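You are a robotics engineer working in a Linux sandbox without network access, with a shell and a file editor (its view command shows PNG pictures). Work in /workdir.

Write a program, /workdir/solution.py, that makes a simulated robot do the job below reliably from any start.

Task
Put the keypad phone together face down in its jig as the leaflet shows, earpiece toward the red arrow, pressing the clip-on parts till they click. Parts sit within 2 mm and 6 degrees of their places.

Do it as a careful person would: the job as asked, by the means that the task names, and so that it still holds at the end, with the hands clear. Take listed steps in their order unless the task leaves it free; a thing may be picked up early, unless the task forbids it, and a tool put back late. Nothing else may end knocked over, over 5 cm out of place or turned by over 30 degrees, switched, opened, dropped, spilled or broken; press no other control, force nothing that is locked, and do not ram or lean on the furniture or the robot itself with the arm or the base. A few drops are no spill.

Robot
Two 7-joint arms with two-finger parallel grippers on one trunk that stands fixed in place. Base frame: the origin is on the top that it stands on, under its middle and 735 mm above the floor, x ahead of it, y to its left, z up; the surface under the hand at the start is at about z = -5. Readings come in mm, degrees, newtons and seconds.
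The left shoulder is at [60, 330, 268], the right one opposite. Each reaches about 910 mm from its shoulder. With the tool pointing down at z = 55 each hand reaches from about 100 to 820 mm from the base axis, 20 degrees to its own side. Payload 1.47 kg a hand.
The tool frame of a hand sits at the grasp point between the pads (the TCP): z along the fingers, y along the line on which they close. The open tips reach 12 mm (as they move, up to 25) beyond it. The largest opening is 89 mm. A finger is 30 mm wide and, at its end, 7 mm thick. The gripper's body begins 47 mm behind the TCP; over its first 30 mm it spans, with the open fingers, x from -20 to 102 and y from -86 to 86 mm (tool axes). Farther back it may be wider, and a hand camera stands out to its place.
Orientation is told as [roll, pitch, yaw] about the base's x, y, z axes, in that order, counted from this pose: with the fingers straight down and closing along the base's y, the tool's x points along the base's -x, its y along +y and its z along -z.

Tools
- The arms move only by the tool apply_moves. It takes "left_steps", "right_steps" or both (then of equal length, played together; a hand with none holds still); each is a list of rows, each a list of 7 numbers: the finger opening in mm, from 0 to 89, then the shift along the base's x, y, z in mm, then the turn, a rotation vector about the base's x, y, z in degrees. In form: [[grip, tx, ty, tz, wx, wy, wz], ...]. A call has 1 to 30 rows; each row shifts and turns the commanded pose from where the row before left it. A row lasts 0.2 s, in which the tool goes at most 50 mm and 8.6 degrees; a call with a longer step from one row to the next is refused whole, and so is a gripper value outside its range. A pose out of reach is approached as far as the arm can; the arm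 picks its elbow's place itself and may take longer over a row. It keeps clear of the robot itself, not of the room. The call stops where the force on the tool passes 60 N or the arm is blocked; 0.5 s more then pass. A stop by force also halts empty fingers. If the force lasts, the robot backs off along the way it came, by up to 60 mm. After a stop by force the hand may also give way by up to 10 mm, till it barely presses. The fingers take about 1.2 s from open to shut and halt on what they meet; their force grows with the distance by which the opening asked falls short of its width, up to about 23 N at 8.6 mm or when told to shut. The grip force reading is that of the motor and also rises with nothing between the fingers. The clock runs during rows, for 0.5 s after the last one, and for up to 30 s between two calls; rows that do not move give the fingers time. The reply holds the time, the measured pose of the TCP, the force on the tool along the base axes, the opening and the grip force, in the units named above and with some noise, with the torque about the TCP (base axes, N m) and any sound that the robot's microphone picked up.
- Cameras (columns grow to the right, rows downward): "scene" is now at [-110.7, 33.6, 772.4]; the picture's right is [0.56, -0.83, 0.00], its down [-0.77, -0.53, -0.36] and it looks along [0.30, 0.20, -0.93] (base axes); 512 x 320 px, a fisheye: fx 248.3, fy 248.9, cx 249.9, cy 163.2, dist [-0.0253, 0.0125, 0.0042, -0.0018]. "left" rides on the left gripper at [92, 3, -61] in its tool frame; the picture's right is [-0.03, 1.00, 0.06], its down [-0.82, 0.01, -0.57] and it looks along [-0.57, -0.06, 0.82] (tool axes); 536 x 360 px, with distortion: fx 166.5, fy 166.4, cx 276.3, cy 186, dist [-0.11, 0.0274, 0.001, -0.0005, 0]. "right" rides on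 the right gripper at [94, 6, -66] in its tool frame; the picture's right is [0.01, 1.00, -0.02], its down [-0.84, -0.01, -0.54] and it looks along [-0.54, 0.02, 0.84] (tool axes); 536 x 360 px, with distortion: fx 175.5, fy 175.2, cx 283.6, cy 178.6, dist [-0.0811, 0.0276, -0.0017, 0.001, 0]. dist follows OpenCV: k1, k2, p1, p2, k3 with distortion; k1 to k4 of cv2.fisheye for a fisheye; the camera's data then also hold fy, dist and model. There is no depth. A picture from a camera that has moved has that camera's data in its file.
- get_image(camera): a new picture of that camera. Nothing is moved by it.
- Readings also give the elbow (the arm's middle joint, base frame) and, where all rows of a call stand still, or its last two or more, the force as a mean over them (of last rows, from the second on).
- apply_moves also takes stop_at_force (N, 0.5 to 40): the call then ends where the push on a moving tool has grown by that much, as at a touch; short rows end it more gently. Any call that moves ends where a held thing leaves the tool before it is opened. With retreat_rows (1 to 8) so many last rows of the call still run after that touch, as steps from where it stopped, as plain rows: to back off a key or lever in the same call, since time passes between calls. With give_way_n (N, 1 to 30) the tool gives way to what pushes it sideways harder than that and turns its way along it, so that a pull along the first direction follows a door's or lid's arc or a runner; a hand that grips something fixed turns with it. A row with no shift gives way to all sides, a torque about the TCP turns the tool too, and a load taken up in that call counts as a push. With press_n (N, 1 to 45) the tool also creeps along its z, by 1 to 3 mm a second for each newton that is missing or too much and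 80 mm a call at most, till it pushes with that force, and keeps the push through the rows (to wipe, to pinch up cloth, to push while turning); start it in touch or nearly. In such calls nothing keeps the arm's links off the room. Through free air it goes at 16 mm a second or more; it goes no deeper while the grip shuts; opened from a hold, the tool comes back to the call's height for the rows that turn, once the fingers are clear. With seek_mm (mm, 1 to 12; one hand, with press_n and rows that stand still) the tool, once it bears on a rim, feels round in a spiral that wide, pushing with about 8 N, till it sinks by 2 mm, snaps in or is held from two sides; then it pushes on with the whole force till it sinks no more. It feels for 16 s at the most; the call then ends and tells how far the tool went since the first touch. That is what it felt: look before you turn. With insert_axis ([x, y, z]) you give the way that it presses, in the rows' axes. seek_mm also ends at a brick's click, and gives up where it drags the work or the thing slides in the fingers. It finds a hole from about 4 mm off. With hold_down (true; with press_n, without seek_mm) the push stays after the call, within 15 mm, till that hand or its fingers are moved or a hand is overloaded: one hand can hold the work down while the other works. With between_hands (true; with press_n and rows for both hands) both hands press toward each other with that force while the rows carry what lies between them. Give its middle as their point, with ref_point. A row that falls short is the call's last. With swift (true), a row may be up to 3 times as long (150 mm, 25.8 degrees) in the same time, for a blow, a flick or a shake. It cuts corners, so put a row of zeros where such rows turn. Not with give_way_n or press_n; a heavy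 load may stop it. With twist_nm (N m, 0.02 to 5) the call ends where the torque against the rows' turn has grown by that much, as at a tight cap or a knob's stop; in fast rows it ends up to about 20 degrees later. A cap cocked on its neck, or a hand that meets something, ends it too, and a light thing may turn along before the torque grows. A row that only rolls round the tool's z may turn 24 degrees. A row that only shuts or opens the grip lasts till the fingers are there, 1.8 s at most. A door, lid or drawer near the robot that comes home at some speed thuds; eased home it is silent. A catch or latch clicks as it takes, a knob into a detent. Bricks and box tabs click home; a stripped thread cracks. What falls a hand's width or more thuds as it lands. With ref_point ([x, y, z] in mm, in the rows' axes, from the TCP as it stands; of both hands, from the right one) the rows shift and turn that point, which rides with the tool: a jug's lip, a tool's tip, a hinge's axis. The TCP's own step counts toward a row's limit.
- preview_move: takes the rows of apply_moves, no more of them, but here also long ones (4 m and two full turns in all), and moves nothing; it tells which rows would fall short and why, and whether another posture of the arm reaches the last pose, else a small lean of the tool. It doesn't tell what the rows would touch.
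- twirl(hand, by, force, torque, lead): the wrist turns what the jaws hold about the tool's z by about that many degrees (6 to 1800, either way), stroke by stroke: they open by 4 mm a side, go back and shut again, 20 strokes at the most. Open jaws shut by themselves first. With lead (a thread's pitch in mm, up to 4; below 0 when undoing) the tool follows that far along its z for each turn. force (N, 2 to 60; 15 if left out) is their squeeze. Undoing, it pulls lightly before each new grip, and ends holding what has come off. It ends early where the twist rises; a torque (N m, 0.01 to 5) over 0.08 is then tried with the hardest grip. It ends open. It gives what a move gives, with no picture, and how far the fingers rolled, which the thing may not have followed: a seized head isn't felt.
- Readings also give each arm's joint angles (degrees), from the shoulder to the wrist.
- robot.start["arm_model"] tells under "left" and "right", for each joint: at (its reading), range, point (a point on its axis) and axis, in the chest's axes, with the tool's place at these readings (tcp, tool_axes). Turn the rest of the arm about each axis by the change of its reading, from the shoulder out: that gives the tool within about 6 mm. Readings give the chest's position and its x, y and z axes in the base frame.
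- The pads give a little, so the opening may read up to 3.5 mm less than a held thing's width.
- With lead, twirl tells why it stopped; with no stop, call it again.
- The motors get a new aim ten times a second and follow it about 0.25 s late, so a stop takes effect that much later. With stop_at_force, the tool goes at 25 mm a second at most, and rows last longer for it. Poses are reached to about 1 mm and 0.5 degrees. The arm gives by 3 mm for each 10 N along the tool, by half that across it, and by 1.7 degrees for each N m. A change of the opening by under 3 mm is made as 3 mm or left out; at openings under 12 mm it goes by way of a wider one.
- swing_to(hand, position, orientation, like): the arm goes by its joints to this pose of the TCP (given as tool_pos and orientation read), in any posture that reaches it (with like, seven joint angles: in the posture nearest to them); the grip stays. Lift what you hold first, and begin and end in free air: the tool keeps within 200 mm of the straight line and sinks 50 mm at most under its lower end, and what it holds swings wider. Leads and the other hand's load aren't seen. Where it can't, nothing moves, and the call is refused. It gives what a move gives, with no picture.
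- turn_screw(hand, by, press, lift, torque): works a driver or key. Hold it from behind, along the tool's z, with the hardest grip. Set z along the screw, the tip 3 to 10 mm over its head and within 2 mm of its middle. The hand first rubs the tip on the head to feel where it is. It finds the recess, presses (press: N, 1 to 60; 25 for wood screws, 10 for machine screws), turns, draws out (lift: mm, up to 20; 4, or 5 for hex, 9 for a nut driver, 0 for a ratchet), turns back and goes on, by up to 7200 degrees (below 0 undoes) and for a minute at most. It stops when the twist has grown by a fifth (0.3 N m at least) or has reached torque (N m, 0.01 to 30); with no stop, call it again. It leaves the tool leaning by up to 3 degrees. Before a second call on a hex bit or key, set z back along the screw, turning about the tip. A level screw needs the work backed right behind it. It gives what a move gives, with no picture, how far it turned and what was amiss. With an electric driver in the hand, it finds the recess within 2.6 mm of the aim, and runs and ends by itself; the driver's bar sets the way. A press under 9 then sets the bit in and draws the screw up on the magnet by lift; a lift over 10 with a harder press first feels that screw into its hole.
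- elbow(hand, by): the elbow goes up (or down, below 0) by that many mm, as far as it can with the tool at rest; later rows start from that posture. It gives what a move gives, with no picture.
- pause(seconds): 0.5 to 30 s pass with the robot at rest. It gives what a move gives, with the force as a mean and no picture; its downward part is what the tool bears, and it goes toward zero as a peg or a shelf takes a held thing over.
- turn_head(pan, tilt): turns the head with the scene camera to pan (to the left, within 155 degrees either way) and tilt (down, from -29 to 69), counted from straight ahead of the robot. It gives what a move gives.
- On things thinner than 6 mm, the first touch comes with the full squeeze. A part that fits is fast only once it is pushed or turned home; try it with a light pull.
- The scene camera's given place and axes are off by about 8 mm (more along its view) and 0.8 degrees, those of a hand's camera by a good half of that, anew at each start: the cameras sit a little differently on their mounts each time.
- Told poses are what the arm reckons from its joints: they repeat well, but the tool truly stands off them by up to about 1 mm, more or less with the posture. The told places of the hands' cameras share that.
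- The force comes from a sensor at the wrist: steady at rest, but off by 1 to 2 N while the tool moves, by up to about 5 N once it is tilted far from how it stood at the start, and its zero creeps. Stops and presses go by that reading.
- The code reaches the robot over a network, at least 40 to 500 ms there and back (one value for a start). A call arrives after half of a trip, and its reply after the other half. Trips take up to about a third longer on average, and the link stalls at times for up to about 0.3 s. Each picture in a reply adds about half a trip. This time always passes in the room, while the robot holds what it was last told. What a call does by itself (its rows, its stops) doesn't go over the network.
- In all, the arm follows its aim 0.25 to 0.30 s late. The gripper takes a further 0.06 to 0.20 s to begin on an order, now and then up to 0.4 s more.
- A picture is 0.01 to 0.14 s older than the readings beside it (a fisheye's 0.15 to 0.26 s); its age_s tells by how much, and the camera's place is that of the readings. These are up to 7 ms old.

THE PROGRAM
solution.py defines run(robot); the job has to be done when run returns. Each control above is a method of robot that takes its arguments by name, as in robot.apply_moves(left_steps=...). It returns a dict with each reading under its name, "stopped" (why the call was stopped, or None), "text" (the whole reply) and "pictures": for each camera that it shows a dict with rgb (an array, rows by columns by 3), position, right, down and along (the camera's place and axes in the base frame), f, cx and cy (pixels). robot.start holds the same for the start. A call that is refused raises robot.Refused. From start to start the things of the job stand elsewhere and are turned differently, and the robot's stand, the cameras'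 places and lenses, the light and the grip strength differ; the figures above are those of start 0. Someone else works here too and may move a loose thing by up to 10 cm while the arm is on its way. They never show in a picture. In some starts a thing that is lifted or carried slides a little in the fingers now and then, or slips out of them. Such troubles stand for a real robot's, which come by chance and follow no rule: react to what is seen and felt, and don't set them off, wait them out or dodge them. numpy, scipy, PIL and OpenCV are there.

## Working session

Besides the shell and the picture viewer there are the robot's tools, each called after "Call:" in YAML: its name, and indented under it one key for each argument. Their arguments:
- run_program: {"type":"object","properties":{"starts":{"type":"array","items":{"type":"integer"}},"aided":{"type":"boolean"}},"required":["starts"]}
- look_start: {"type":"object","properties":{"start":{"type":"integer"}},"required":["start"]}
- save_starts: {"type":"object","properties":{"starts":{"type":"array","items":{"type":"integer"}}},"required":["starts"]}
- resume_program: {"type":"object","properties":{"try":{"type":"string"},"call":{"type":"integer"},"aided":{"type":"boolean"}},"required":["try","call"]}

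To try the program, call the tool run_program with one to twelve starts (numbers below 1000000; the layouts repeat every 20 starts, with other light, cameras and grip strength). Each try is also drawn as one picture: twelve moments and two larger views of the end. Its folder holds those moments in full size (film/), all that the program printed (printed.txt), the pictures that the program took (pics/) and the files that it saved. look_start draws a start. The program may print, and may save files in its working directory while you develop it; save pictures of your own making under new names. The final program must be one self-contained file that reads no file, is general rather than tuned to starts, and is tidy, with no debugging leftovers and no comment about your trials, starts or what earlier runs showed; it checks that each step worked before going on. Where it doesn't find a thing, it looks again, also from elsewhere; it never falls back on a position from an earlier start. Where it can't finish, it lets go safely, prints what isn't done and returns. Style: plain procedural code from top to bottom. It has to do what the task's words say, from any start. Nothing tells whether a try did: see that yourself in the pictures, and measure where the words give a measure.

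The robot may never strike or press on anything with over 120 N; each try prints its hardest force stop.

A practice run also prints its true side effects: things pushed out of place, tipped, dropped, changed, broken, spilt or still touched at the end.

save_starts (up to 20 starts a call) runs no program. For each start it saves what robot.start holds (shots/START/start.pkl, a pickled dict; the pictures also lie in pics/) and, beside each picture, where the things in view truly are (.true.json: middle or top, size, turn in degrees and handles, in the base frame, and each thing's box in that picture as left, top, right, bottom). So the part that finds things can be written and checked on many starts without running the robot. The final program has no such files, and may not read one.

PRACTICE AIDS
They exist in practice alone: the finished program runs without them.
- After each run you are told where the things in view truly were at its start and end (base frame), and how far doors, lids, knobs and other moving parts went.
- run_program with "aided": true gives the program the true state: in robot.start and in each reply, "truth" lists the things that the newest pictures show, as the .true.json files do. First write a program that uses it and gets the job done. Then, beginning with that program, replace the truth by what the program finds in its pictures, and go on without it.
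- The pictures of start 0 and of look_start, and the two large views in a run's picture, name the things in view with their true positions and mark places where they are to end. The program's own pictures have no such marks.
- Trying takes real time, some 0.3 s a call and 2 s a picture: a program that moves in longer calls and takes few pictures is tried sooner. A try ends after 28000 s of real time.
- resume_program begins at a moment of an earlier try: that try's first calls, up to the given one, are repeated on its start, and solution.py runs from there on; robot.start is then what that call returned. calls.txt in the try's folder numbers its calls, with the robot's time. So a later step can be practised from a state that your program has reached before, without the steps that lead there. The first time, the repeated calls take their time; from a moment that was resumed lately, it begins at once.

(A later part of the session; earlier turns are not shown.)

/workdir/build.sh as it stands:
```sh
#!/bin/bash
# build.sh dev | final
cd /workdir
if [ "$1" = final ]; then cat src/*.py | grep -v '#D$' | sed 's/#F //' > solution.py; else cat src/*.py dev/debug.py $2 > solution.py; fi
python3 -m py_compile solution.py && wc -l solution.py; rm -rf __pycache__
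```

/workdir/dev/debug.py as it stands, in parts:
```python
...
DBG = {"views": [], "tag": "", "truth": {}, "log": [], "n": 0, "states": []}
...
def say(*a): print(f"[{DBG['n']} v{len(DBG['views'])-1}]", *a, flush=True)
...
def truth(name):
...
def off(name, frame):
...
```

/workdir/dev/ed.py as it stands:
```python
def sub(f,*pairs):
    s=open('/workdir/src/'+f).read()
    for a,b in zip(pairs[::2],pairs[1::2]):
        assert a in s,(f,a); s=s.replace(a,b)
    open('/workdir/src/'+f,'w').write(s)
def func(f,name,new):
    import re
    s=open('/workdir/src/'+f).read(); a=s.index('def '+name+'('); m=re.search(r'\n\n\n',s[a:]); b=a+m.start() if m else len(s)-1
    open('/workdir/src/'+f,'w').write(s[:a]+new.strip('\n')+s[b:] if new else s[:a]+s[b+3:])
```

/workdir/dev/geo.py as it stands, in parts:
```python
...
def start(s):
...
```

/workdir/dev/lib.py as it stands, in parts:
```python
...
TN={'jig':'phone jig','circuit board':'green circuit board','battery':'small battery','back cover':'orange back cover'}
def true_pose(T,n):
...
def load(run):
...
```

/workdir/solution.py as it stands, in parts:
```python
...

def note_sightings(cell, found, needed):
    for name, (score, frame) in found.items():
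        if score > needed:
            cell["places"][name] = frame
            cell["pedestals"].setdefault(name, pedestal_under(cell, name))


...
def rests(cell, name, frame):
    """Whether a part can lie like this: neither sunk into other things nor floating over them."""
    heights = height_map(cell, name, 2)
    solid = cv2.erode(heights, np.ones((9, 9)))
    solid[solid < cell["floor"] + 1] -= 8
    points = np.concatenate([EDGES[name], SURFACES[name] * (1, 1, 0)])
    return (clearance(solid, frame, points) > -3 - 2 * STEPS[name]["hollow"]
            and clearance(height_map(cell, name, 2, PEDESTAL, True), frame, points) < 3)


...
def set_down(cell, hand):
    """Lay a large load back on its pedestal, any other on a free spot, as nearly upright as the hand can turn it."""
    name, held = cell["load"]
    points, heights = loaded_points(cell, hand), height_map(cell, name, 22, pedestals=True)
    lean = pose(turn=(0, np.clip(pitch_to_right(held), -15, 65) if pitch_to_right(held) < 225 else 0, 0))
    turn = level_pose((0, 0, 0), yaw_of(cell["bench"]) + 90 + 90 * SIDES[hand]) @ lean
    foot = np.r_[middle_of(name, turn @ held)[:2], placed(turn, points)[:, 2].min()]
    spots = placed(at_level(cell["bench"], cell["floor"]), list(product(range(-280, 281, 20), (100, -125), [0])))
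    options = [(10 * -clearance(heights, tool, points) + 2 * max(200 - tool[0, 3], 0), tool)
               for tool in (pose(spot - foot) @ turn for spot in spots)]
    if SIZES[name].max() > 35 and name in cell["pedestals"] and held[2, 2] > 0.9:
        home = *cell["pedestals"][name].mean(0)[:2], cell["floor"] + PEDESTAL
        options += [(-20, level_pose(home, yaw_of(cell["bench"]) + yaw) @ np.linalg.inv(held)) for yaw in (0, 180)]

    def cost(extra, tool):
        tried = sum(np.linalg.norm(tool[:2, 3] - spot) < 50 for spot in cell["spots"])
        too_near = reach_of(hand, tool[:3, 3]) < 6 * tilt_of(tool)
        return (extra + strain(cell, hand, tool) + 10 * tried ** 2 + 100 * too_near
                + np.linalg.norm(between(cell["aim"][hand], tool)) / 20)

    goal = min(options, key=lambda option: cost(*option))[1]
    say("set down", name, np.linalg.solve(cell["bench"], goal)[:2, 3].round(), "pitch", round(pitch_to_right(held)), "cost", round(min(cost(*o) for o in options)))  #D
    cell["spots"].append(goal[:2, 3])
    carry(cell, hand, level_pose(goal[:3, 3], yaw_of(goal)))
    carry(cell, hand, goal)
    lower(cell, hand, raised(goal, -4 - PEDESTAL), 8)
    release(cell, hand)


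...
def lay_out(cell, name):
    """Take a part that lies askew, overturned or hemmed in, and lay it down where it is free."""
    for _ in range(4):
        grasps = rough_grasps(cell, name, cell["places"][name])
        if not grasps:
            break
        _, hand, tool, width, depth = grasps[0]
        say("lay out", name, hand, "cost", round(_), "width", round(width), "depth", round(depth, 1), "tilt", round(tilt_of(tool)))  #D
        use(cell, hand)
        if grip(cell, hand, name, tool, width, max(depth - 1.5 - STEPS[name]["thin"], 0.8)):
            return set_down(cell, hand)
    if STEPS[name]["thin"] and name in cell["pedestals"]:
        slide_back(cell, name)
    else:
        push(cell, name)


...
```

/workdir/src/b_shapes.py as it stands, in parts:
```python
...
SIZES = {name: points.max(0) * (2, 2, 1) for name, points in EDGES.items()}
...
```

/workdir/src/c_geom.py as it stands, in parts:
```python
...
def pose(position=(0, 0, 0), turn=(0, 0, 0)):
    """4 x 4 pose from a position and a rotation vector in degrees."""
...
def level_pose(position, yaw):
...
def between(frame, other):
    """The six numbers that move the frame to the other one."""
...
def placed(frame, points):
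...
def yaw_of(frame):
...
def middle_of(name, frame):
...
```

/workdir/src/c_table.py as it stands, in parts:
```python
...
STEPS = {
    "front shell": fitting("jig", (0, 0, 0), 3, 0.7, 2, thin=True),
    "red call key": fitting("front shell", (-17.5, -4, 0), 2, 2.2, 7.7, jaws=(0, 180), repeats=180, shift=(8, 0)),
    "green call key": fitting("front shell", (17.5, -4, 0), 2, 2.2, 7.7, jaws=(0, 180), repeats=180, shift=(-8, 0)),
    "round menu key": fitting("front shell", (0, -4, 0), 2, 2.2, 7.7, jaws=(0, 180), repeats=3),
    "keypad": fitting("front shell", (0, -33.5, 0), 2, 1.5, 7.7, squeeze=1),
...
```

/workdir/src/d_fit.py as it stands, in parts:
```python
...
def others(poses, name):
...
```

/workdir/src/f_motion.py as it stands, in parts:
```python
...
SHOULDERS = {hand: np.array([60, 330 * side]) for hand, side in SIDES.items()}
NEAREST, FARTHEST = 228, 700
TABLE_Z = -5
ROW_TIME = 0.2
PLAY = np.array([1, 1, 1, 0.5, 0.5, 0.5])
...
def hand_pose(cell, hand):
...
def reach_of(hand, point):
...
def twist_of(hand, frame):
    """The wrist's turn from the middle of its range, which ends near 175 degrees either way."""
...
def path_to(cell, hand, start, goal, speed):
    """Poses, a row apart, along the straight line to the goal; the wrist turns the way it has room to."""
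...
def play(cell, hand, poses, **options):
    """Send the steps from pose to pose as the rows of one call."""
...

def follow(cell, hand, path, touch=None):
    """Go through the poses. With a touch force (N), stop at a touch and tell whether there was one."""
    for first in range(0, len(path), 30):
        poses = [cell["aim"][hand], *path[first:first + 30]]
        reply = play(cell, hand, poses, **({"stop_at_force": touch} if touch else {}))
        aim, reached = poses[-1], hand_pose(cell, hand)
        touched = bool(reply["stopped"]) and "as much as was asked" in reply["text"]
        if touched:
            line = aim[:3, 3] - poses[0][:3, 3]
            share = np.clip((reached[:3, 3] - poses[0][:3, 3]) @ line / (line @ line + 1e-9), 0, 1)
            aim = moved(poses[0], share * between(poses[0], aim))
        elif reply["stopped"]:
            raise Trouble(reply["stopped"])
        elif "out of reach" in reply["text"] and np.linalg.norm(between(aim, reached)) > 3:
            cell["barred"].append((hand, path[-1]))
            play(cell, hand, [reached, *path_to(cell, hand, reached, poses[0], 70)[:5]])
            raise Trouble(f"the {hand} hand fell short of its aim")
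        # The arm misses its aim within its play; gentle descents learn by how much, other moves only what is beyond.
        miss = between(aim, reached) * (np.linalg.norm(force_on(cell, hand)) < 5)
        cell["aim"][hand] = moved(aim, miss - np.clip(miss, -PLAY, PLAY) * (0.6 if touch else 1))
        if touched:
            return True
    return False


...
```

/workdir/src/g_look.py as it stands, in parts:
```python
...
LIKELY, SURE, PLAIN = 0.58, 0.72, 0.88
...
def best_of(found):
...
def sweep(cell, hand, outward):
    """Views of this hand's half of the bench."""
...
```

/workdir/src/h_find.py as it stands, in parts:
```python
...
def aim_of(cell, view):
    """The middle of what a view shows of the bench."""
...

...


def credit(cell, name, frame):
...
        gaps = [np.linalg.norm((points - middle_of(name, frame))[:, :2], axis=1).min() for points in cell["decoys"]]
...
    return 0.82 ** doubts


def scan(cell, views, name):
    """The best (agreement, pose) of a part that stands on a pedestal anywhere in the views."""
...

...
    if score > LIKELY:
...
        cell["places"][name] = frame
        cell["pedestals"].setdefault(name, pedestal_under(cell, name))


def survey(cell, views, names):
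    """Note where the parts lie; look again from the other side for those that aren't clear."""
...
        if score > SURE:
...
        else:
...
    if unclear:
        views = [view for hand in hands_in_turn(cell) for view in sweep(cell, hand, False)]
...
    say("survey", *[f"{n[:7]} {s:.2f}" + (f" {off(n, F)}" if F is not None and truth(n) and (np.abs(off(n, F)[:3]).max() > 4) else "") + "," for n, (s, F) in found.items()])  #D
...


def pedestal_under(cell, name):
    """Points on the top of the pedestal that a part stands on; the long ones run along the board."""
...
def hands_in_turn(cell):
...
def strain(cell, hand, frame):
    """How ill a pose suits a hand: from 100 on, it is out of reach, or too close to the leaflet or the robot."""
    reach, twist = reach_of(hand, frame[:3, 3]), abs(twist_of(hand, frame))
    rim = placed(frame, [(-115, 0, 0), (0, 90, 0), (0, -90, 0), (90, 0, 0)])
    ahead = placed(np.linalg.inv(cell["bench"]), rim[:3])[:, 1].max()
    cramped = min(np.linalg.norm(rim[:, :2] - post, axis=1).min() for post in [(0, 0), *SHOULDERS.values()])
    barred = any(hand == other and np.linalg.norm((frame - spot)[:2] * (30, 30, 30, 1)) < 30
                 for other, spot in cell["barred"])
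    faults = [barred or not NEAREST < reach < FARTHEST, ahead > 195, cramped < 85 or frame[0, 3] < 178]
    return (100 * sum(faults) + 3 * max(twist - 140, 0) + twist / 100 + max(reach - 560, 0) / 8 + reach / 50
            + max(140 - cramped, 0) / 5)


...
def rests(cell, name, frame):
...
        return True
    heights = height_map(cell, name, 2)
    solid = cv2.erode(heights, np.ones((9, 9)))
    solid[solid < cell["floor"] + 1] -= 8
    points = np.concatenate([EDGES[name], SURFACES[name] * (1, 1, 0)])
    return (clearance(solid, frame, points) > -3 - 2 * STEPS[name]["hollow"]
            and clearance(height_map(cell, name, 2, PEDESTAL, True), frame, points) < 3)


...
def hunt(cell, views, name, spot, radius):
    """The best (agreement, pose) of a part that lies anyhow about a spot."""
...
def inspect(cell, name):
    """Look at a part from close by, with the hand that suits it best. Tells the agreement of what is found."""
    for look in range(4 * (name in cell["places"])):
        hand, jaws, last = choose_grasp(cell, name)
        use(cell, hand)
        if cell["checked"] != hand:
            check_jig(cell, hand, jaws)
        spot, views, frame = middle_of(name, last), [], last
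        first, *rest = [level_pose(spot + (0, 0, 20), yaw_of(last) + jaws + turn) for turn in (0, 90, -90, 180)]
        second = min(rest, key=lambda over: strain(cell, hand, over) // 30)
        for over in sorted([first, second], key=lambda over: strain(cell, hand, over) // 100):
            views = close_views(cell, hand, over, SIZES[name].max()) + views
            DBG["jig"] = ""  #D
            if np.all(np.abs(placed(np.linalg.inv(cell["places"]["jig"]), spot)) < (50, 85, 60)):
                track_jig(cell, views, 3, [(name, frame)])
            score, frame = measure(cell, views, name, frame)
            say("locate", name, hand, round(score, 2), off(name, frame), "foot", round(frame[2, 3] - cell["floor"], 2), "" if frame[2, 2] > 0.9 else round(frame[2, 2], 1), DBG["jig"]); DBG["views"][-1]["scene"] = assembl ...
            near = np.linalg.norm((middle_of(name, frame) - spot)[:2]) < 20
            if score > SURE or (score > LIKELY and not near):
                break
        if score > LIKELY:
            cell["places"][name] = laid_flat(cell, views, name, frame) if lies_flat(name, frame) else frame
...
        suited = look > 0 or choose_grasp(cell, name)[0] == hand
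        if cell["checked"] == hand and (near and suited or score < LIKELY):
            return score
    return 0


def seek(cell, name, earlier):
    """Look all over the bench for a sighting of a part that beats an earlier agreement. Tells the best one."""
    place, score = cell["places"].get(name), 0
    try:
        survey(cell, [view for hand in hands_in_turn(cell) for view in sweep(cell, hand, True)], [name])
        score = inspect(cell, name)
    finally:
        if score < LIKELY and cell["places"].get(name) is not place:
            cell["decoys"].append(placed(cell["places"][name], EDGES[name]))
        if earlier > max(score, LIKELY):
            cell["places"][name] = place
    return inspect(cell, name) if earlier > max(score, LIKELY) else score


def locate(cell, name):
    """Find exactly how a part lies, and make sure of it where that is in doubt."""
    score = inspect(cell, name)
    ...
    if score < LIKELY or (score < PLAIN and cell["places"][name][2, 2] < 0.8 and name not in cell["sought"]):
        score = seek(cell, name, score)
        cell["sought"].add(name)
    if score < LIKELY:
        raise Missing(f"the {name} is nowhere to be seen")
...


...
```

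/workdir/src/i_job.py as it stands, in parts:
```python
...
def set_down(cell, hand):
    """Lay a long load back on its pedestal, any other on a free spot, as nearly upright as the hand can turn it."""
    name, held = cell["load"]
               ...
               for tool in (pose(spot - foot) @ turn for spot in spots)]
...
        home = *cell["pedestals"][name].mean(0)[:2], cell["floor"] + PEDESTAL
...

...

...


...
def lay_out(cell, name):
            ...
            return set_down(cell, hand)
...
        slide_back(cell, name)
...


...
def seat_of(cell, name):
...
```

```bash
cd /workdir && python3 - <<'EOF'
import pickle,numpy as np
m=pickle.load(open('/workdir/shots/0/start.pkl','rb'))['arm_model']['left']
J=m['joints'] if 'joints' in m else m
print([np.round(j['point']).tolist() for j in J], m['tcp'], [j['range'] for j in J])
EOF
cat > /tmp/e.py <<'EOF'
exec(open('/workdir/dev/ed.py').read())
func('h_find.py','credit','''def rivals(cell, name, frame):
    """The untouched parts that are thought to stand just where another one is sighted."""
    return [other for other, place in others(cell["places"], name)
            if not {name, other} & {"jig", *cell["handled"]} and np.linalg.norm((place - frame)[:2, 3]) < 15]


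def credit(cell, name, frame):
    """A sighting counts less at another part's place; that of a small part also at a decoy, or if oddly tumbled."""
    doubts = 1.5 * len(rivals(cell, name, frame))
    if SIZES[name].max() < 35:
        gaps = [np.linalg.norm((points - middle_of(name, frame))[:, :2], axis=1).min() for points in cell["decoys"]]
        doubts += sum(gap < 6 for gap in gaps) + int(frame[2, 2] < 0.8 and name not in cell["handled"])
    return 0.82 ** doubts
''')
func('h_find.py','note_sightings','''def note_sighting(cell, name, score, frame):
    """Take a likely sighting for a part's place, which is then no other part's."""
    if score > LIKELY:
        for rival in rivals(cell, name, frame):
            del cell["places"][rival], cell["pedestals"][rival]
        cell["places"][name] = frame
        cell["pedestals"].setdefault(name, pedestal_under(cell, name))
''')
func('h_find.py','survey','''def survey(cell, views, names):
    """Note where the parts lie; look again from the other side for those that aren't clear."""
    unclear = {}
    found = {}  #D
    for name in names:
        score, frame = scan(cell, views, name)
        found[name] = score, frame  #D
        if score > SURE:
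            note_sighting(cell, name, score, frame)
        else:
            unclear[name] = score, frame
    if unclear:
        views = [view for hand in hands_in_turn(cell) for view in sweep(cell, hand, False)]
    for name, first in unclear.items():
        sightings = [hunt(cell, [view], name, aim_of(cell, view), 150) for view in views]
        found[name] = best_of([first, *sightings])  #D
        note_sighting(cell, name, *best_of([first, *sightings]))
    say("survey", *[f"{n[:7]} {s:.2f}" + (f" {off(n, F)}" if F is not None and truth(n) and (np.abs(off(n, F)[:3]).max() > 4) else "") + "," for n, (s, F) in found.items()])  #D
    say("unclear", *unclear) if unclear else 0  #D
''')
sub('h_find.py','''    """Whether a part can lie like this: neither sunk into other things nor floating over them."""
''','''    """Whether a part can lie like this: in its seat, or neither sunk into other things nor floating over them."""
    if frame[2, 2] > 0.9 and np.linalg.norm((seat_of(cell, name) - frame)[:3, 3]) < 3:
        return True
''','''        suited = look > 0''','''        if not near:
            cell["sought"].discard(name)
        suited = look > 0''','''    place, score = cell["places"].get(name), 0
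    cell["sought"].add(name)
''','''    place, score = cell["places"].get(name), 0
''','''        score = seek(cell, name, score)
''','''        score = seek(cell, name, score)
        cell["sought"].add(name)
''')
sub('i_job.py','if SIZES[name].max() > 35 and name in cell["pedestals"] and held[2, 2] > 0.9:','if SIZES[name].max() > 100 and held[2, 2] > 0.9:',
 'Lay a large load back','Lay a long load back', 'if STEPS[name]["thin"] and name in cell["pedestals"]:','if STEPS[name]["thin"]:')
EOF
python3 /tmp/e.py
```

```text
Traceback (most recent call last):
  File "<stdin>", line 4, in <module>
TypeError: string indices must be integers, not 'str'
```

```bash
cd /workdir && grep -n "def rivals\|def note_sighting\|sought\|> 100 and held" src/*.py | cut -c1-130; python3 - <<'EOF'
import pickle,numpy as np
m=pickle.load(open('/workdir/shots/0/start.pkl','rb'))['arm_model']['left']
for k in ('point','tcp','range'): print(k,np.round(m[k]).astype(int).tolist())
EOF
```

```text
src/h_find.py:30:def rivals(cell, name, frame):
src/h_find.py:59:def note_sighting(cell, name, score, frame):
src/h_find.py:260:            cell["sought"].discard(name)
src/h_find.py:285:    if score < LIKELY or (score < PLAIN and cell["places"][name][2, 2] < 0.8 and name not in cell["sought"]):
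src/h_find.py:287:        cell["sought"].add(name)
src/i_job.py:223:    if SIZES[name].max() > 100 and held[2, 2] > 0.9:
src/z_run.py:34:        "spots": [], "barred": [], "bumps": [], "decoys": [], "sought": set(), "handled": set()}
point [[60, 330, 0], [60, 330, 0], [-60, 432, 247], [-14, 424, 272], [322, 324, 278], [322, 324, 278], [393, 298, 181]]
tcp [393, 298, 31]
range [[-175, 175], [-116, 118], [-175, 175], [-3, 181], [-175, 175], [-95, 178], [-175, 175]]
```

```bash
cd /workdir && cat > /tmp/e.py <<'EOF'
exec(open('/workdir/dev/ed.py').read())
sub('h_find.py','''    reach, twist = reach_of(hand, frame[:3, 3]), abs(twist_of(hand, frame))
''','''    least, reach = sorted(reach_of(hand, point) for point in placed(frame, [(0, 0, 0), WRIST]))
    twist = abs(twist_of(hand, frame))
''','''barred or not NEAREST < reach < FARTHEST,''','''barred or least < NEAREST or reach > FARTHEST,''')
sub('f_motion.py','''NEAREST, FARTHEST = 228, 700
''','''NEAREST, FARTHEST = 228, 700
WRIST = (0, 0, 250)
''','''            cell["barred"].append((hand, path[-1]))
            play(cell, hand, [reached, *path_to(cell, hand, reached, poses[0], 70)[:5]])
''','''            back_off(cell, hand, poses[0], path[-1])
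''','''def follow(cell, hand, path, touch=None):
''','''def back_off(cell, hand, start, goal):
    """Leave the way to a goal that is out of reach: toward its start or, if that hasn't helped, to an easier pose."""
    here, retreat = hand_pose(cell, hand), start
    if any(hand == other and np.linalg.norm(between(spot, goal)) < 8 for other, spot in cell["barred"]):
        reach = reach_of(hand, here[:3, 3])
        outward = (here[:2, 3] - SHOULDERS[hand]) / reach * np.clip(450 - reach, -50, 50)
        retreat = level_pose(here[:3, 3] + (*outward, 25), yaw_of(here))
    cell["barred"].append((hand, goal))
    play(cell, hand, [here, *path_to(cell, hand, here, retreat, 70)[:5]], stop_at_force=8)


def follow(cell, hand, path, touch=None):
''')
EOF
python3 /tmp/e.py; cat > /tmp/x.py <<'EOF'
DBG["last"]="display"
EOF
python3 dev/res.py 045_start211 468 /tmp/x.py; cat > dev/svy.py <<'EOF'
# offline check of the first survey against the places found later from close by
exec(open('/workdir/dev/lib.py').read())
for d in sorted(glob.glob('/workdir/runs/'+sys.argv[1]))[int(sys.argv[2])::2]:
    try: D=load(os.path.basename(d)); S=[s for s in D['states'] if s[1]=='front shell'][0]
    except Exception: continue
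    V=[v for v in D['views'] if v['call']<=S[0] and not np.allclose(v['pose'],v['told'])][:6]
    if len(V)<6: continue
    cell=pickle.loads(S[2]); cell.update(places={'jig':cell['places']['jig']},pedestals={},decoys=[],handled=set()); out=[]
    for n in STEPS:
        T=V[-1]['truth']; ref=true_pose(T,n) if TN.get(n,n) in T else next((v['scene'][-1][1] for v in D['views'] if v.get('scene') and v['scene'][-1][0]==n and v['scene'][-1][1][2,2]>.95),None)
        s,F=scan(cell,V,n)
        if s>SURE: note_sighting(cell,n,s,F)
        bad=ref is not None and np.linalg.norm((ref-F)[:2,3])>8
        if bad or s<0.76: out.append(f"{n[:6]} {s:.2f}"+" WRONG"*int(bad))
    print(os.path.basename(d)[4:],len(cell['places'])-1,*out,end=' | ',flush=True)
EOF
(python3 dev/svy.py '0[34]*' 0 > /tmp/s0.txt 2>&1 & python3 dev/svy.py '0[34]*' 1 > /tmp/s1.txt 2>&1; wait); cat /tmp/s0.txt /tmp/s1.txt
```

```text
1772 solution.py
045_start211 call 468
start44 13 | start46 13 | start49 13 | start62 13 | start67 13 | start73 13 | start103 13 | start110 13 | start115 13 | start200 13 | start204 13 | start211 13 | start45 13 | start48 13 | start50 13 | start66 13 | start71 13 | start75 13 | start108 13 | start112 13 round  0.73 | start119 13 | start201 13 | start206 13 | start217 13 | 
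```

Call:
resume_program:
  try: "045_start211"
  call: 468
  aided: true

```text
start 211: the program ran to its end; ended at 900 s after 82 calls; force stops 0; side effects: none; picture: runs/046_start211/film.png
truly, at the start (base frame, mm): front shell middle [308.0, 104.0, 14.0], turned 101.0 degrees; display middle [259.0, 186.0, 12.0], turned -75.0 degrees; keypad middle [322.0, 187.0, 12.0], turned -83.0 degrees; round menu key middle [245.0, 256.0, 12.0], turned -88.0 degrees; green call key middle [300.0, 258.0, 12.0], turned -88.0 degrees; red call key middle [355.0, 259.0, 12.0], turned -88.0 degrees; earpiece middle [385.0, 189.0, 11.0], turned 77.0 degrees; green circuit board middle [298.0, -129.0, 10.0], turned -92.0 degrees; camera middle [416.0, -122.0, 11.0], turned -113.0 degrees; ringer speaker middle [427.0, -191.0, 11.0], turned -83.0 degrees; rear frame middle [289.0, -216.0, 15.0], turned 91.0 degrees; small battery middle [427.0, -274.0, 11.0], turned -11.0 degrees; orange back cover middle [297.0, -308.0, 12.0], turned 96.0 degrees; phone jig middle [333.0, -16.0, 10.0], turned -88.0 degrees; keypad phone leaflet middle [606.0, -8.0, 115.0], turned -88.0 degrees; keypad phone parts board middle [338.0, -16.0, 4.0], turned -88.0 degrees
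truly, at the end (base frame, mm): front shell middle [333.0, -16.0, 22.0], turned -88.0 degrees; display middle [361.0, -16.0, 20.0], turned -89.0 degrees; keypad middle [300.0, -17.0, 20.0], turned -88.0 degrees; round menu key middle [329.0, -17.0, 20.0], turned -88.0 degrees; green call key middle [330.0, -34.0, 20.0], turned -89.0 degrees; red call key middle [329.0, 1.0, 20.0], turned -88.0 degrees; earpiece middle [385.0, 189.0, 11.0], turned 77.0 degrees; green circuit board middle [298.0, -129.0, 10.0], turned -92.0 degrees; camera middle [416.0, -122.0, 11.0], turned -113.0 degrees; ringer speaker middle [427.0, -191.0, 11.0], turned -83.0 degrees; rear frame middle [289.0, -216.0, 15.0], turned 91.0 degrees; small battery middle [427.0, -274.0, 11.0], turned -11.0 degrees; orange back cover middle [297.0, -308.0, 12.0], turned 96.0 degrees
                                                                                                                                                                                                                                                                                                                                                                                                                                                                                                                                                                                                                                                                                                                                                                                                                                                                                                                                                                                                                                                                                                                                                                                                                                                                                                                                                                                                                                                                                                                                                                                                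                                                                                                                                                                                                                                                                                                                                                                                                                                                                                                                                                                                                                                                                                                                                                                                                                                                                                                                                                                           real 130 cpu 17 views 13
```

```bash
cd /workdir && python3 dev/sum.py '046*' 600; ./build.sh final && awk 'length>120{print FNR": "length}' solution.py; ./build.sh dev
```

```text
046_start211 
468 v-1 displa: <display: the left hand fell short of its aim> <display: the left hand fell short of its aim> <straighten left -87 -70 -> [-7. -1.] [.2 -.1 -.6]> c L.7 L.69 c R.72 g s(.86 .43) d. R.88 p.1 <Not put in: earpiece, circuit board, ringer speaker, camera, rear frame, battery, back cov> 
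541 v12 parkin: <real 130 cpu 17 views 13> 
1687 solution.py
1770 solution.py
```

Call:
run_program:
  starts: [302,305,307,309,313,314,316,318]
  aided: true

```text
start 302: the program ran to its end; ended at 1050 s after 739 calls; force stops 0; side effects: none; picture: runs/047_start302/film.png
truly, at the start (base frame, mm): front shell middle [280.0, 120.0, 13.0], turned 98.0 degrees; display middle [234.0, 200.0, 12.0], turned 90.0 degrees; keypad middle [298.0, 221.0, 12.0], turned -79.0 degrees; round menu key middle [216.0, 284.0, 12.0], turned -84.0 degrees; green call key middle [271.0, 290.0, 12.0], turned -84.0 degrees; red call key middle [325.0, 296.0, 12.0], turned -84.0 degrees; earpiece middle [362.0, 226.0, 11.0], turned 114.0 degrees; green circuit board middle [296.0, -98.0, 10.0], turned -102.0 degrees; camera middle [414.0, -78.0, 11.0], turned 107.0 degrees; ringer speaker middle [434.0, -145.0, 11.0], turned -76.0 degrees; rear frame middle [318.0, -185.0, 14.0], turned 102.0 degrees; small battery middle [443.0, -235.0, 11.0], turned -167.0 degrees; orange back cover middle [317.0, -272.0, 12.0], turned 96.0 degrees; keypad phone leaflet middle [598.0, 69.0, 121.0], turned -84.0 degrees; phone jig middle [325.0, 19.0, 9.0], turned -84.0 degrees; keypad phone parts board middle [330.0, 20.0, 3.0], turned -84.0 degrees
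truly, at the end (base frame, mm): front shell middle [326.0, 19.0, 21.0], turned -84.0 degrees; green circuit board middle [327.0, 20.0, 26.0], turned -84.0 degrees; camera middle [371.0, 25.0, 29.0], turned 97.0 degrees; ringer speaker middle [285.0, 15.0, 29.0], turned -83.0 degrees; rear frame middle [326.0, 19.0, 27.0], turned -83.0 degrees; orange back cover middle [326.0, 19.0, 33.0], turned -83.0 degrees
                                                                                                                                                                                                                                                                                                                                                                                                                                                                                                                                                                                                                                                                                                                                                                                                                                                                                                                                                                                                                                                                                                                                                                                                                                                                                                                                                                                                                                                                                                                                                                                                                                                                                                                                                                                                                                                                                                                                                                                                                                                               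                                                                                                                                                                                                                                                                                                                                                                                                                                                                                                          real 1485 cpu 48 views 107

start 305: the program ran to its end; ended at 1600 s after 1049 calls; force stops 0; side effects: none; picture: runs/047_start305/film.png
truly, at the start (base frame, mm): front shell middle [266.0, 106.0, 21.0], turned -84.0 degrees; display middle [214.0, 209.0, 19.0], turned -94.0 degrees; keypad middle [289.0, 211.0, 19.0], turned -83.0 degrees; round menu key middle [212.0, 280.0, 19.0], turned -88.0 degrees; green call key middle [267.0, 282.0, 19.0], turned -88.0 degrees; red call key middle [322.0, 283.0, 19.0], turned -88.0 degrees; earpiece middle [351.0, 213.0, 18.0], turned 98.0 degrees; green circuit board middle [262.0, -109.0, 18.0], turned -101.0 degrees; camera middle [383.0, -95.0, 19.0], turned -88.0 degrees; ringer speaker middle [395.0, -162.0, 18.0], turned -49.0 degrees; rear frame middle [265.0, -193.0, 22.0], turned 92.0 degrees; small battery middle [401.0, -249.0, 19.0], turned -4.0 degrees; orange back cover middle [268.0, -281.0, 20.0], turned 92.0 degrees; phone jig middle [300.0, 8.0, 17.0], turned -88.0 degrees; keypad phone leaflet middle [570.0, 8.0, 129.0], turned -88.0 degrees; keypad phone parts board middle [305.0, 8.0, 11.0], turned -88.0 degrees
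truly, at the end (base frame, mm): front shell middle [300.0, 8.0, 29.0], turned -88.0 degrees; rear frame middle [300.0, 8.0, 35.0], turned -88.0 degrees; orange back cover middle [300.0, 8.0, 41.0], turned -88.0 degrees
                                                                                                                                                                                                                                                                                                                                                                                                                                                                                                                                                                                                                                                                                                                                                                                                                                                                                                                                                                                                                                                                                                                                                                                                                                                                                                                                                                                                                                                                                                                                                                                                                                                                                                                                                                                                                                                                                                                                                                                                                                                                                                                                                                                                                                                                 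                                                                                                                                                                                                                                                                                                        real 2316 cpu 79 views 141

start 307: the program ran to its end; ended at 1506 s after 1036 calls; force stops 0; side effects: none; picture: runs/047_start307/film.png
truly, at the start (base frame, mm): front shell middle [261.0, 136.0, 17.0], turned 86.0 degrees; display middle [215.0, 213.0, 15.0], turned -98.0 degrees; keypad middle [290.0, 211.0, 15.0], turned -87.0 degrees; round menu key middle [217.0, 284.0, 15.0], turned -92.0 degrees; green call key middle [272.0, 283.0, 15.0], turned -92.0 degrees; red call key middle [327.0, 281.0, 15.0], turned -92.0 degrees; earpiece middle [355.0, 211.0, 14.0], turned 99.0 degrees; green circuit board middle [248.0, -100.0, 13.0], turned 69.0 degrees; camera middle [362.0, -100.0, 14.0], turned 87.0 degrees; ringer speaker middle [370.0, -176.0, 14.0], turned -102.0 degrees; rear frame middle [252.0, -188.0, 18.0], turned 90.0 degrees; small battery middle [366.0, -258.0, 14.0], turned -34.0 degrees; orange back cover middle [248.0, -279.0, 16.0], turned 85.0 degrees; keypad phone leaflet middle [561.0, -2.0, 119.0], turned -92.0 degrees; phone jig middle [288.0, 7.0, 13.0], turned -92.0 degrees; keypad phone parts board middle [293.0, 7.0, 7.0], turned -92.0 degrees
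truly, at the end (base frame, mm): front shell middle [315.0, 60.0, 25.0], turned -89.0 degrees; rear frame middle [315.0, 60.0, 30.0], turned -89.0 degrees; orange back cover middle [315.0, 60.0, 36.0], turned -89.0 degrees
                                                                                                                                                                                                                                                                                                                                                                                                                                                                                                                                                                                                                                                                                                                                                                                                                                                                                                                                                                                                                                                                                                                                                                                                                                                                                                                                                                                                                                                                                                                                                                                                                                                                                                                                                                                                                                                                                                                                                                                                                                                                                                                                                                                                                                                              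                                                                                                                                                                                                                                                                                                           real 2376 cpu 92 views 140

start 309: the program ran to its end; ended at 1169 s after 826 calls; force stops 0; side effects: none; picture: runs/047_start309/film.png
truly, at the start (base frame, mm): front shell middle [327.0, 120.0, 16.0], turned -91.0 degrees; display middle [272.0, 230.0, 14.0], turned -99.0 degrees; keypad middle [347.0, 225.0, 14.0], turned -88.0 degrees; round menu key middle [276.0, 301.0, 14.0], turned -93.0 degrees; green call key middle [331.0, 297.0, 14.0], turned -93.0 degrees; red call key middle [386.0, 294.0, 14.0], turned -93.0 degrees; earpiece middle [414.0, 221.0, 13.0], turned -130.0 degrees; green circuit board middle [294.0, -85.0, 12.0], turned 105.0 degrees; camera middle [413.0, -88.0, 13.0], turned -93.0 degrees; ringer speaker middle [415.0, -159.0, 13.0], turned 69.0 degrees; rear frame middle [288.0, -176.0, 17.0], turned 87.0 degrees; small battery middle [411.0, -246.0, 13.0], turned -170.0 degrees; orange back cover middle [292.0, -263.0, 15.0], turned 89.0 degrees; keypad phone leaflet middle [607.0, 7.0, 123.0], turned -93.0 degrees; phone jig middle [340.0, 21.0, 12.0], turned -93.0 degrees; keypad phone parts board middle [345.0, 21.0, 6.0], turned -93.0 degrees
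truly, at the end (base frame, mm): front shell middle [339.0, 21.0, 24.0], turned -94.0 degrees; green circuit board middle [339.0, 21.0, 28.0], turned -93.0 degrees; ringer speaker middle [297.0, 24.0, 31.0], turned 87.0 degrees; rear frame middle [339.0, 21.0, 29.0], turned -93.0 degrees; small battery middle [341.0, 21.0, 34.0], turned -93.0 degrees; orange back cover middle [339.0, 21.0, 35.0], turned -93.0 degrees
                                                                                                                                                                                                                                                                                                                                                                                                                                                                                                                                                                                                                                                                                                                                                                                                                                                                                                                                                                                                                                                                                                                                                                                                                                                                                                                                                                                                                                                                                                                                                                                                                                                                                                                                                                                                                                                                                                                                                                                                                                                        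                                                                                                                                                                                                                                                                                                                                                                                                                                                                                                                 real 1601 cpu 48 views 118

start 313: the program ran to its end; ended at 1102 s after 773 calls; force stops 0; side effects: none; picture: runs/047_start313/film.png
truly, at the start (base frame, mm): front shell middle [298.0, 65.0, 12.0], turned -93.0 degrees; display middle [238.0, 163.0, 10.0], turned -92.0 degrees; keypad middle [313.0, 169.0, 10.0], turned -81.0 degrees; round menu key middle [233.0, 234.0, 10.0], turned -86.0 degrees; green call key middle [288.0, 238.0, 10.0], turned -86.0 degrees; red call key middle [343.0, 242.0, 10.0], turned -86.0 degrees; earpiece middle [378.0, 174.0, 9.0], turned -86.0 degrees; green circuit board middle [305.0, -148.0, 8.0], turned 86.0 degrees; camera middle [423.0, -137.0, 9.0], turned 108.0 degrees; ringer speaker middle [440.0, -201.0, 9.0], turned -49.0 degrees; rear frame middle [319.0, -232.0, 13.0], turned 95.0 degrees; small battery middle [441.0, -287.0, 9.0], turned 33.0 degrees; orange back cover middle [324.0, -328.0, 11.0], turned -91.0 degrees; keypad phone leaflet middle [607.0, -34.0, 118.0], turned -88.0 degrees; phone jig middle [333.0, -34.0, 8.0], turned -86.0 degrees; keypad phone parts board middle [338.0, -34.0, 2.0], turned -86.0 degrees
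truly, at the end (base frame, mm): front shell middle [334.0, -34.0, 20.0], turned -86.0 degrees; display middle [362.0, -32.0, 18.0], turned -85.0 degrees; keypad middle [301.0, -36.0, 18.0], turned -86.0 degrees; green call key middle [331.0, -52.0, 18.0], turned -86.0 degrees; green circuit board middle [334.0, -34.0, 24.0], turned -86.0 degrees; camera middle [379.0, -30.0, 27.0], turned 95.0 degrees; ringer speaker middle [292.0, -37.0, 27.0], turned -86.0 degrees; rear frame middle [334.0, -34.0, 25.0], turned -86.0 degrees; small battery middle [336.0, -34.0, 30.0], turned -86.0 degrees; orange back cover middle [334.0, -34.0, 31.0], turned -86.0 degrees
                                                                                                                                                                                                                                                                                                                                                                                                                                                                                                                                                                                                                                                                                                                                                                                                                                                                                                                                                                                                                                                                                                                                                                                                                                                                                                                                                                                                                                                                                                                                                                                                                                                                                                                                                                                                 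                                                                                                                                                                                                                                                                                                                                                                                                                                                                                                                                                                                                                                                                                                                                                                        real 1630 cpu 45 views 104

start 314: the program ran to its end; ended at 1287 s after 762 calls; force stops 0; side effects: none; picture: runs/047_start314/film.png
truly, at the start (base frame, mm): front shell middle [252.0, 137.0, 18.0], turned 104.0 degrees; display middle [198.0, 229.0, 16.0], turned -91.0 degrees; keypad middle [273.0, 230.0, 16.0], turned -85.0 degrees; round menu key middle [198.0, 300.0, 16.0], turned -90.0 degrees; green call key middle [253.0, 301.0, 16.0], turned -90.0 degrees; red call key middle [308.0, 301.0, 16.0], turned -90.0 degrees; earpiece middle [337.0, 231.0, 15.0], turned 101.0 degrees; green circuit board middle [239.0, -92.0, 14.0], turned 101.0 degrees; camera middle [364.0, -77.0, 15.0], turned -80.0 degrees; ringer speaker middle [370.0, -149.0, 15.0], turned -82.0 degrees; rear frame middle [256.0, -173.0, 18.0], turned 94.0 degrees; small battery middle [369.0, -237.0, 15.0], turned 161.0 degrees; orange back cover middle [241.0, -263.0, 16.0], turned 90.0 degrees; keypad phone leaflet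 middle [554.0, 27.0, 126.0], turned -90.0 degrees; phone jig middle [279.0, 26.0, 13.0], turned -90.0 degrees; keypad phone parts board middle [284.0, 26.0, 7.0], turned -90.0 degrees
truly, at the end (base frame, mm): front shell middle [280.0, 25.0, 26.0], turned -90.0 degrees; rear frame middle [280.0, 25.0, 31.0], turned -90.0 degrees; orange back cover middle [280.0, 25.0, 37.0], turned -90.0 degrees
                                                                                                                                                                                                                                                                                                                                                                                                                                                                                                                                                                                                                                                                                                                                                                                                                                                                                                                                                                                                                                                                                                                                                                                                                                                                                                                                                                                                                                                                                                                                                                                                                                                                                                                                                                                                                                                                                                                                                                                                                                                                     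                                                                                                                                                                                                                                                                                                                                                                                                                                                                                                    real 1653 cpu 63 views 111

start 316: the program ran to its end; ended at 1013 s after 715 calls; force stops 0; side effects: none; picture: runs/047_start316/film.png
truly, at the start (base frame, mm): front shell middle [277.0, 105.0, 12.0], turned -93.0 degrees; display middle [225.0, 227.0, 10.0], turned -179.0 degrees; keypad middle [303.0, 208.0, 10.0], turned -87.0 degrees; round menu key middle [231.0, 282.0, 10.0], turned -92.0 degrees; green call key middle [286.0, 280.0, 10.0], turned -92.0 degrees; red call key middle [341.0, 278.0, 10.0], turned -92.0 degrees; earpiece middle [368.0, 203.0, 9.0], turned 87.0 degrees; green circuit board middle [255.0, -103.0, 9.0], turned 88.0 degrees; camera middle [375.0, -102.0, 10.0], turned 109.0 degrees; ringer speaker middle [380.0, -173.0, 9.0], turned -86.0 degrees; rear frame middle [250.0, -282.0, 13.0], turned 89.0 degrees; small battery middle [376.0, -260.0, 10.0], turned 161.0 degrees; orange back cover middle [275.0, -199.0, 11.0], turned 90.0 degrees; keypad phone leaflet middle [574.0, -6.0, 116.0], turned -92.0 degrees; phone jig middle [301.0, 4.0, 8.0], turned -92.0 degrees; keypad phone parts board middle [306.0, 4.0, 2.0], turned -92.0 degrees
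truly, at the end (base frame, mm): front shell middle [301.0, 4.0, 20.0], turned -92.0 degrees; camera middle [345.0, 2.0, 28.0], turned 88.0 degrees; ringer speaker middle [259.0, 6.0, 27.0], turned -92.0 degrees; rear frame middle [301.0, 4.0, 26.0], turned -92.0 degrees; small battery middle [303.0, 4.0, 31.0], turned -92.0 degrees; orange back cover middle [301.0, 4.0, 32.0], turned -92.0 degrees
                                                                                                                                                                                                                                                                                                                                                                                                                                                                                                                                                                                                                                                                                                                                                                                                                                                                                                                                                                                                                                                                                                                                                                                                                                                                                                                                                                                                                                                                                                                                                                                                                                                                                                                                                                                                                                                                                                                                                                                                                                                                           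                                                                                                                                                                                                                                                                                                                                                                                                                                                                                               real 1504 cpu 44 views 99

start 318: the program ran to its end; ended at 4370 s after 1984 calls; force stops 0; side effects: none; picture: runs/047_start318/film.png
truly, at the start (base frame, mm): front shell middle [350.0, 62.0, 13.0], turned 90.0 degrees; display middle [293.0, 158.0, 11.0], turned -98.0 degrees; keypad middle [368.0, 155.0, 11.0], turned -87.0 degrees; round menu key middle [295.0, 229.0, 11.0], turned -92.0 degrees; green call key middle [350.0, 227.0, 11.0], turned -92.0 degrees; red call key middle [405.0, 225.0, 11.0], turned -92.0 degrees; earpiece middle [430.0, 154.0, 10.0], turned 73.0 degrees; green circuit board middle [322.0, -164.0, 9.0], turned -88.0 degrees; camera middle [443.0, -156.0, 10.0], turned -92.0 degrees; ringer speaker middle [448.0, -227.0, 10.0], turned 59.0 degrees; rear frame middle [330.0, -158.0, 15.0], turned 95.0 degrees; small battery middle [452.0, -311.0, 10.0], turned -175.0 degrees; orange back cover middle [312.0, -331.0, 12.0], turned 88.0 degrees; phone jig middle [366.0, -49.0, 9.0], turned -92.0 degrees; keypad phone parts board middle [371.0, -49.0, 3.0], turned -92.0 degrees; keypad phone leaflet middle [640.0, -57.0, 115.0], turned -92.0 degrees
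truly, at the end (base frame, mm): front shell middle [367.0, -49.0, 21.0], turned -92.0 degrees; display middle [394.0, -50.0, 19.0], turned -92.0 degrees; keypad middle [333.0, -48.0, 19.0], turned -92.0 degrees; round menu key middle [363.0, -49.0, 19.0], turned -92.0 degrees; green call key middle [362.0, -66.0, 19.0], turned -92.0 degrees; red call key middle [363.0, -32.0, 19.0], turned -92.0 degrees; earpiece middle [422.0, -51.0, 20.0], turned -92.0 degrees; green circuit board middle [325.0, -175.0, 9.0], turned -88.0 degrees; camera middle [443.0, -156.0, 10.0], turned -92.0 degrees; ringer speaker middle [448.0, -227.0, 10.0], turned 59.0 degrees; rear frame middle [331.0, -156.0, 13.0], turned -94.0 degrees; small battery middle [452.0, -311.0, 10.0], turned -175.0 degrees; orange back cover middle [312.0, -331.0, 12.0], turned 88.0 degrees; label feeder middle [321.0, 738.0, 27.0], turned -130.0 degrees
                                                                                                                                                                                                                                                                                                                                                                                                                                                                                                                                                                                                                                                                                                                                                                                                                                                                                                                                                                                                                                                                                                                                                                                                                                                                                                                                                                                                                                                                                                                             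                                                                                                                                                                                                                                                                                                                                                                                                                                                                                                                                                                                                                                                                                                                                                                                                                                                                                                                                                                                                                                          real 4465 cpu 1460 views 485
```

```bash
cd /workdir && python3 dev/sum.py '047_start30[57]' 420 110 | grep -v parkin; python3 dev/sum.py '047_start318' 520 100; for s in 18 38 58 16 36; do grep -oh '"name": "\(rear frame\|green circuit board\)", "centre": [^]]*' shots/$s/pics/*scene*.true.json | tr '\n' ' '; echo; done; python3 - <<'EOF'
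import sys; sys.argv=['']
exec(open('/workdir/dev/lib.py').read())
D=load('047_start318'); S=[s for s in D['states'] if s[1]=='front shell'][0]
V=[v for v in D['views'] if v['call']<=S[0] and not np.allclose(v['pose'],v['told'])]
c=[s for s in D['states'] if s[1]=='circuit board'][0][0]
W=[v for v in D['views'] if v['call']>c and v.get('scene')]
ims=[cv2.resize(cv2.imread('/workdir/runs/047_start318/pics/000_right.png')[...,::-1],(536,360)),V[0]['rgb'],W[0]['rgb'],W[-1]['rgb']]
cv2.imwrite('/workdir/pics/a.png',np.vstack([np.hstack(ims[:2]),np.hstack(ims[2:])])[...,::-1])
EOF
```

```text
047_start305 
88 v21 front : c L.76 g <front shell: the fingers didn't close on the front shell> c L.75 g s(.93 .8) d*12:4.4 L.94 g s(.93 .87) d*3:.2 L.97 p.1 
257 v40 green : c R.91 g s(.94 .87) d2.4 R.87 lay(9 12 5.1 3) g setdown(12 cost 19) c R.95 g s(.94 .88) d.4 R.89 p-.2 
442 v66 displa: <straighten right 44 22 -> [2. 1.] [.1 .2 -.3]> c R.89 <seat green call key .66 gap 206> <seat red call key .67 gap 172> g SLIP c R.92 R.91 <seat green call key .66 gap 83> <seat red call key .66 gap 47> lay(13 40 13.3 2) g setdown(-16 cost 32) c R.92 g s(.95 .75) d2.3 d.8 R.93 p.1 
769 v107 rear f: R.75 lay(16 56 9.3 7) g setdown(-1 cost -14) c R.73 g SLIP c R.94 g s(.84 .7 SLID .1 -. 1.3 -1.5 -.1 .8) d1.8 R.94 p1.7 SNAP F27.8 p.5 
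858 v120 batter: R.95 g SLIP c R.92 lay(8 58 13.3 1) g setdown(-14 cost 43) c R.97 g s(.88 .83) d4.5 d1.4 R.85 p1.6 SNAP F38.1 p.3 
047_start307 
311 v52 displa: <straighten right 45 24 -> [2. 1.] [-. .1 .2]> c R.89 <seat green call key .63 gap 206> <seat red call key .68 gap 172> g s(.91 .86) d.6 R.83 p. 
473 v75 ringer: L.98 g SLIP c L.98 L.98 lay(11 14 4.9 0) g setdown(0 cost 21) c R.98 g <ringer speaker: the fingers didn't close on the ringer speaker> c R.98 g s(.87 .78) d1. d1.1 R.9 p1.4 SNAP F39.6 p.4 
809 v112 back c: c L.84 g <back cover: the jig has been moved> setdown(0 cost 26) SLIP CHECKFAIL c L.86 lay(27 56 11.1 13) g setdown(4 cost 26) c L.86 lay(36 56 6.1 16) g setdown(0 cost 26) c L.86 lay(36 56 6.3 16) g setdown(0 cost 76) c L.86 g s(.85 .87) d1.5 L.91 p2. SNAP F41. p1. <The phone is put together.> 
047_start318 
10 v-1 lookin: <cal .55 [-30.8 -.1 2.6 .4 .2 .]> survey(circuit .46 [12.4 225.8 3.1 -178.1 1.5 .]) <unclear circuit board> 
365 v61 earpie: L.93 g s(.72 .92) d*4:1.1 L.85 p.9 <push earpiece left [20. -1.] cost 186> c L.87 L.79 L.86 p1.1 <push earpiece left [20. -1.] cost 103> c L.88 p.8 
463 v78 circui: survey(circuit .38 [9.8 2.5 26.3 179.2 6. .]) <unclear circuit board> c L.88 lay(26 56 10.7 10) g setdown(4 cost -8) <circuit board: the circuit board is nowhere to be seen> survey(circuit .52 [10.8 .3 20. 178.9 2. .]) <unclear circuit board> c L.89 lay(24 56 10.4 0) g setdown(3 cost 2) <circuit board: the circuit board is nowhere to be seen> survey(circuit .60 [9.5 -8.6 16.8 178.2 8.6 .]) <unclear circuit board> c R.42 R.23 R.64  ... rcuit board, ringer speaker, camera, rear frame, battery, back cover> 
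1979 v484 parkin: <real 4465 cpu 1460 views 485> 
"name": "green circuit board", "centre": [322.0, -164.0, 9.0 "name": "rear frame", "centre": [329.0, -158.0, 15.0 
"name": "green circuit board", "centre": [322.0, -164.0, 9.0 "name": "rear frame", "centre": [330.0, -158.0, 15.0 
"name": "green circuit board", "centre": [322.0, -164.0, 9.0 "name": "rear frame", "centre": [329.0, -158.0, 15.0 
"name": "green circuit board", "centre": [255.0, -103.0, 9.0 "name": "rear frame", "centre": [250.0, -282.0, 13.0 
"name": "green circuit board", "centre": [255.0, -103.0, 9.0 "name": "rear frame", "centre": [250.0, -282.0, 13.0 
```

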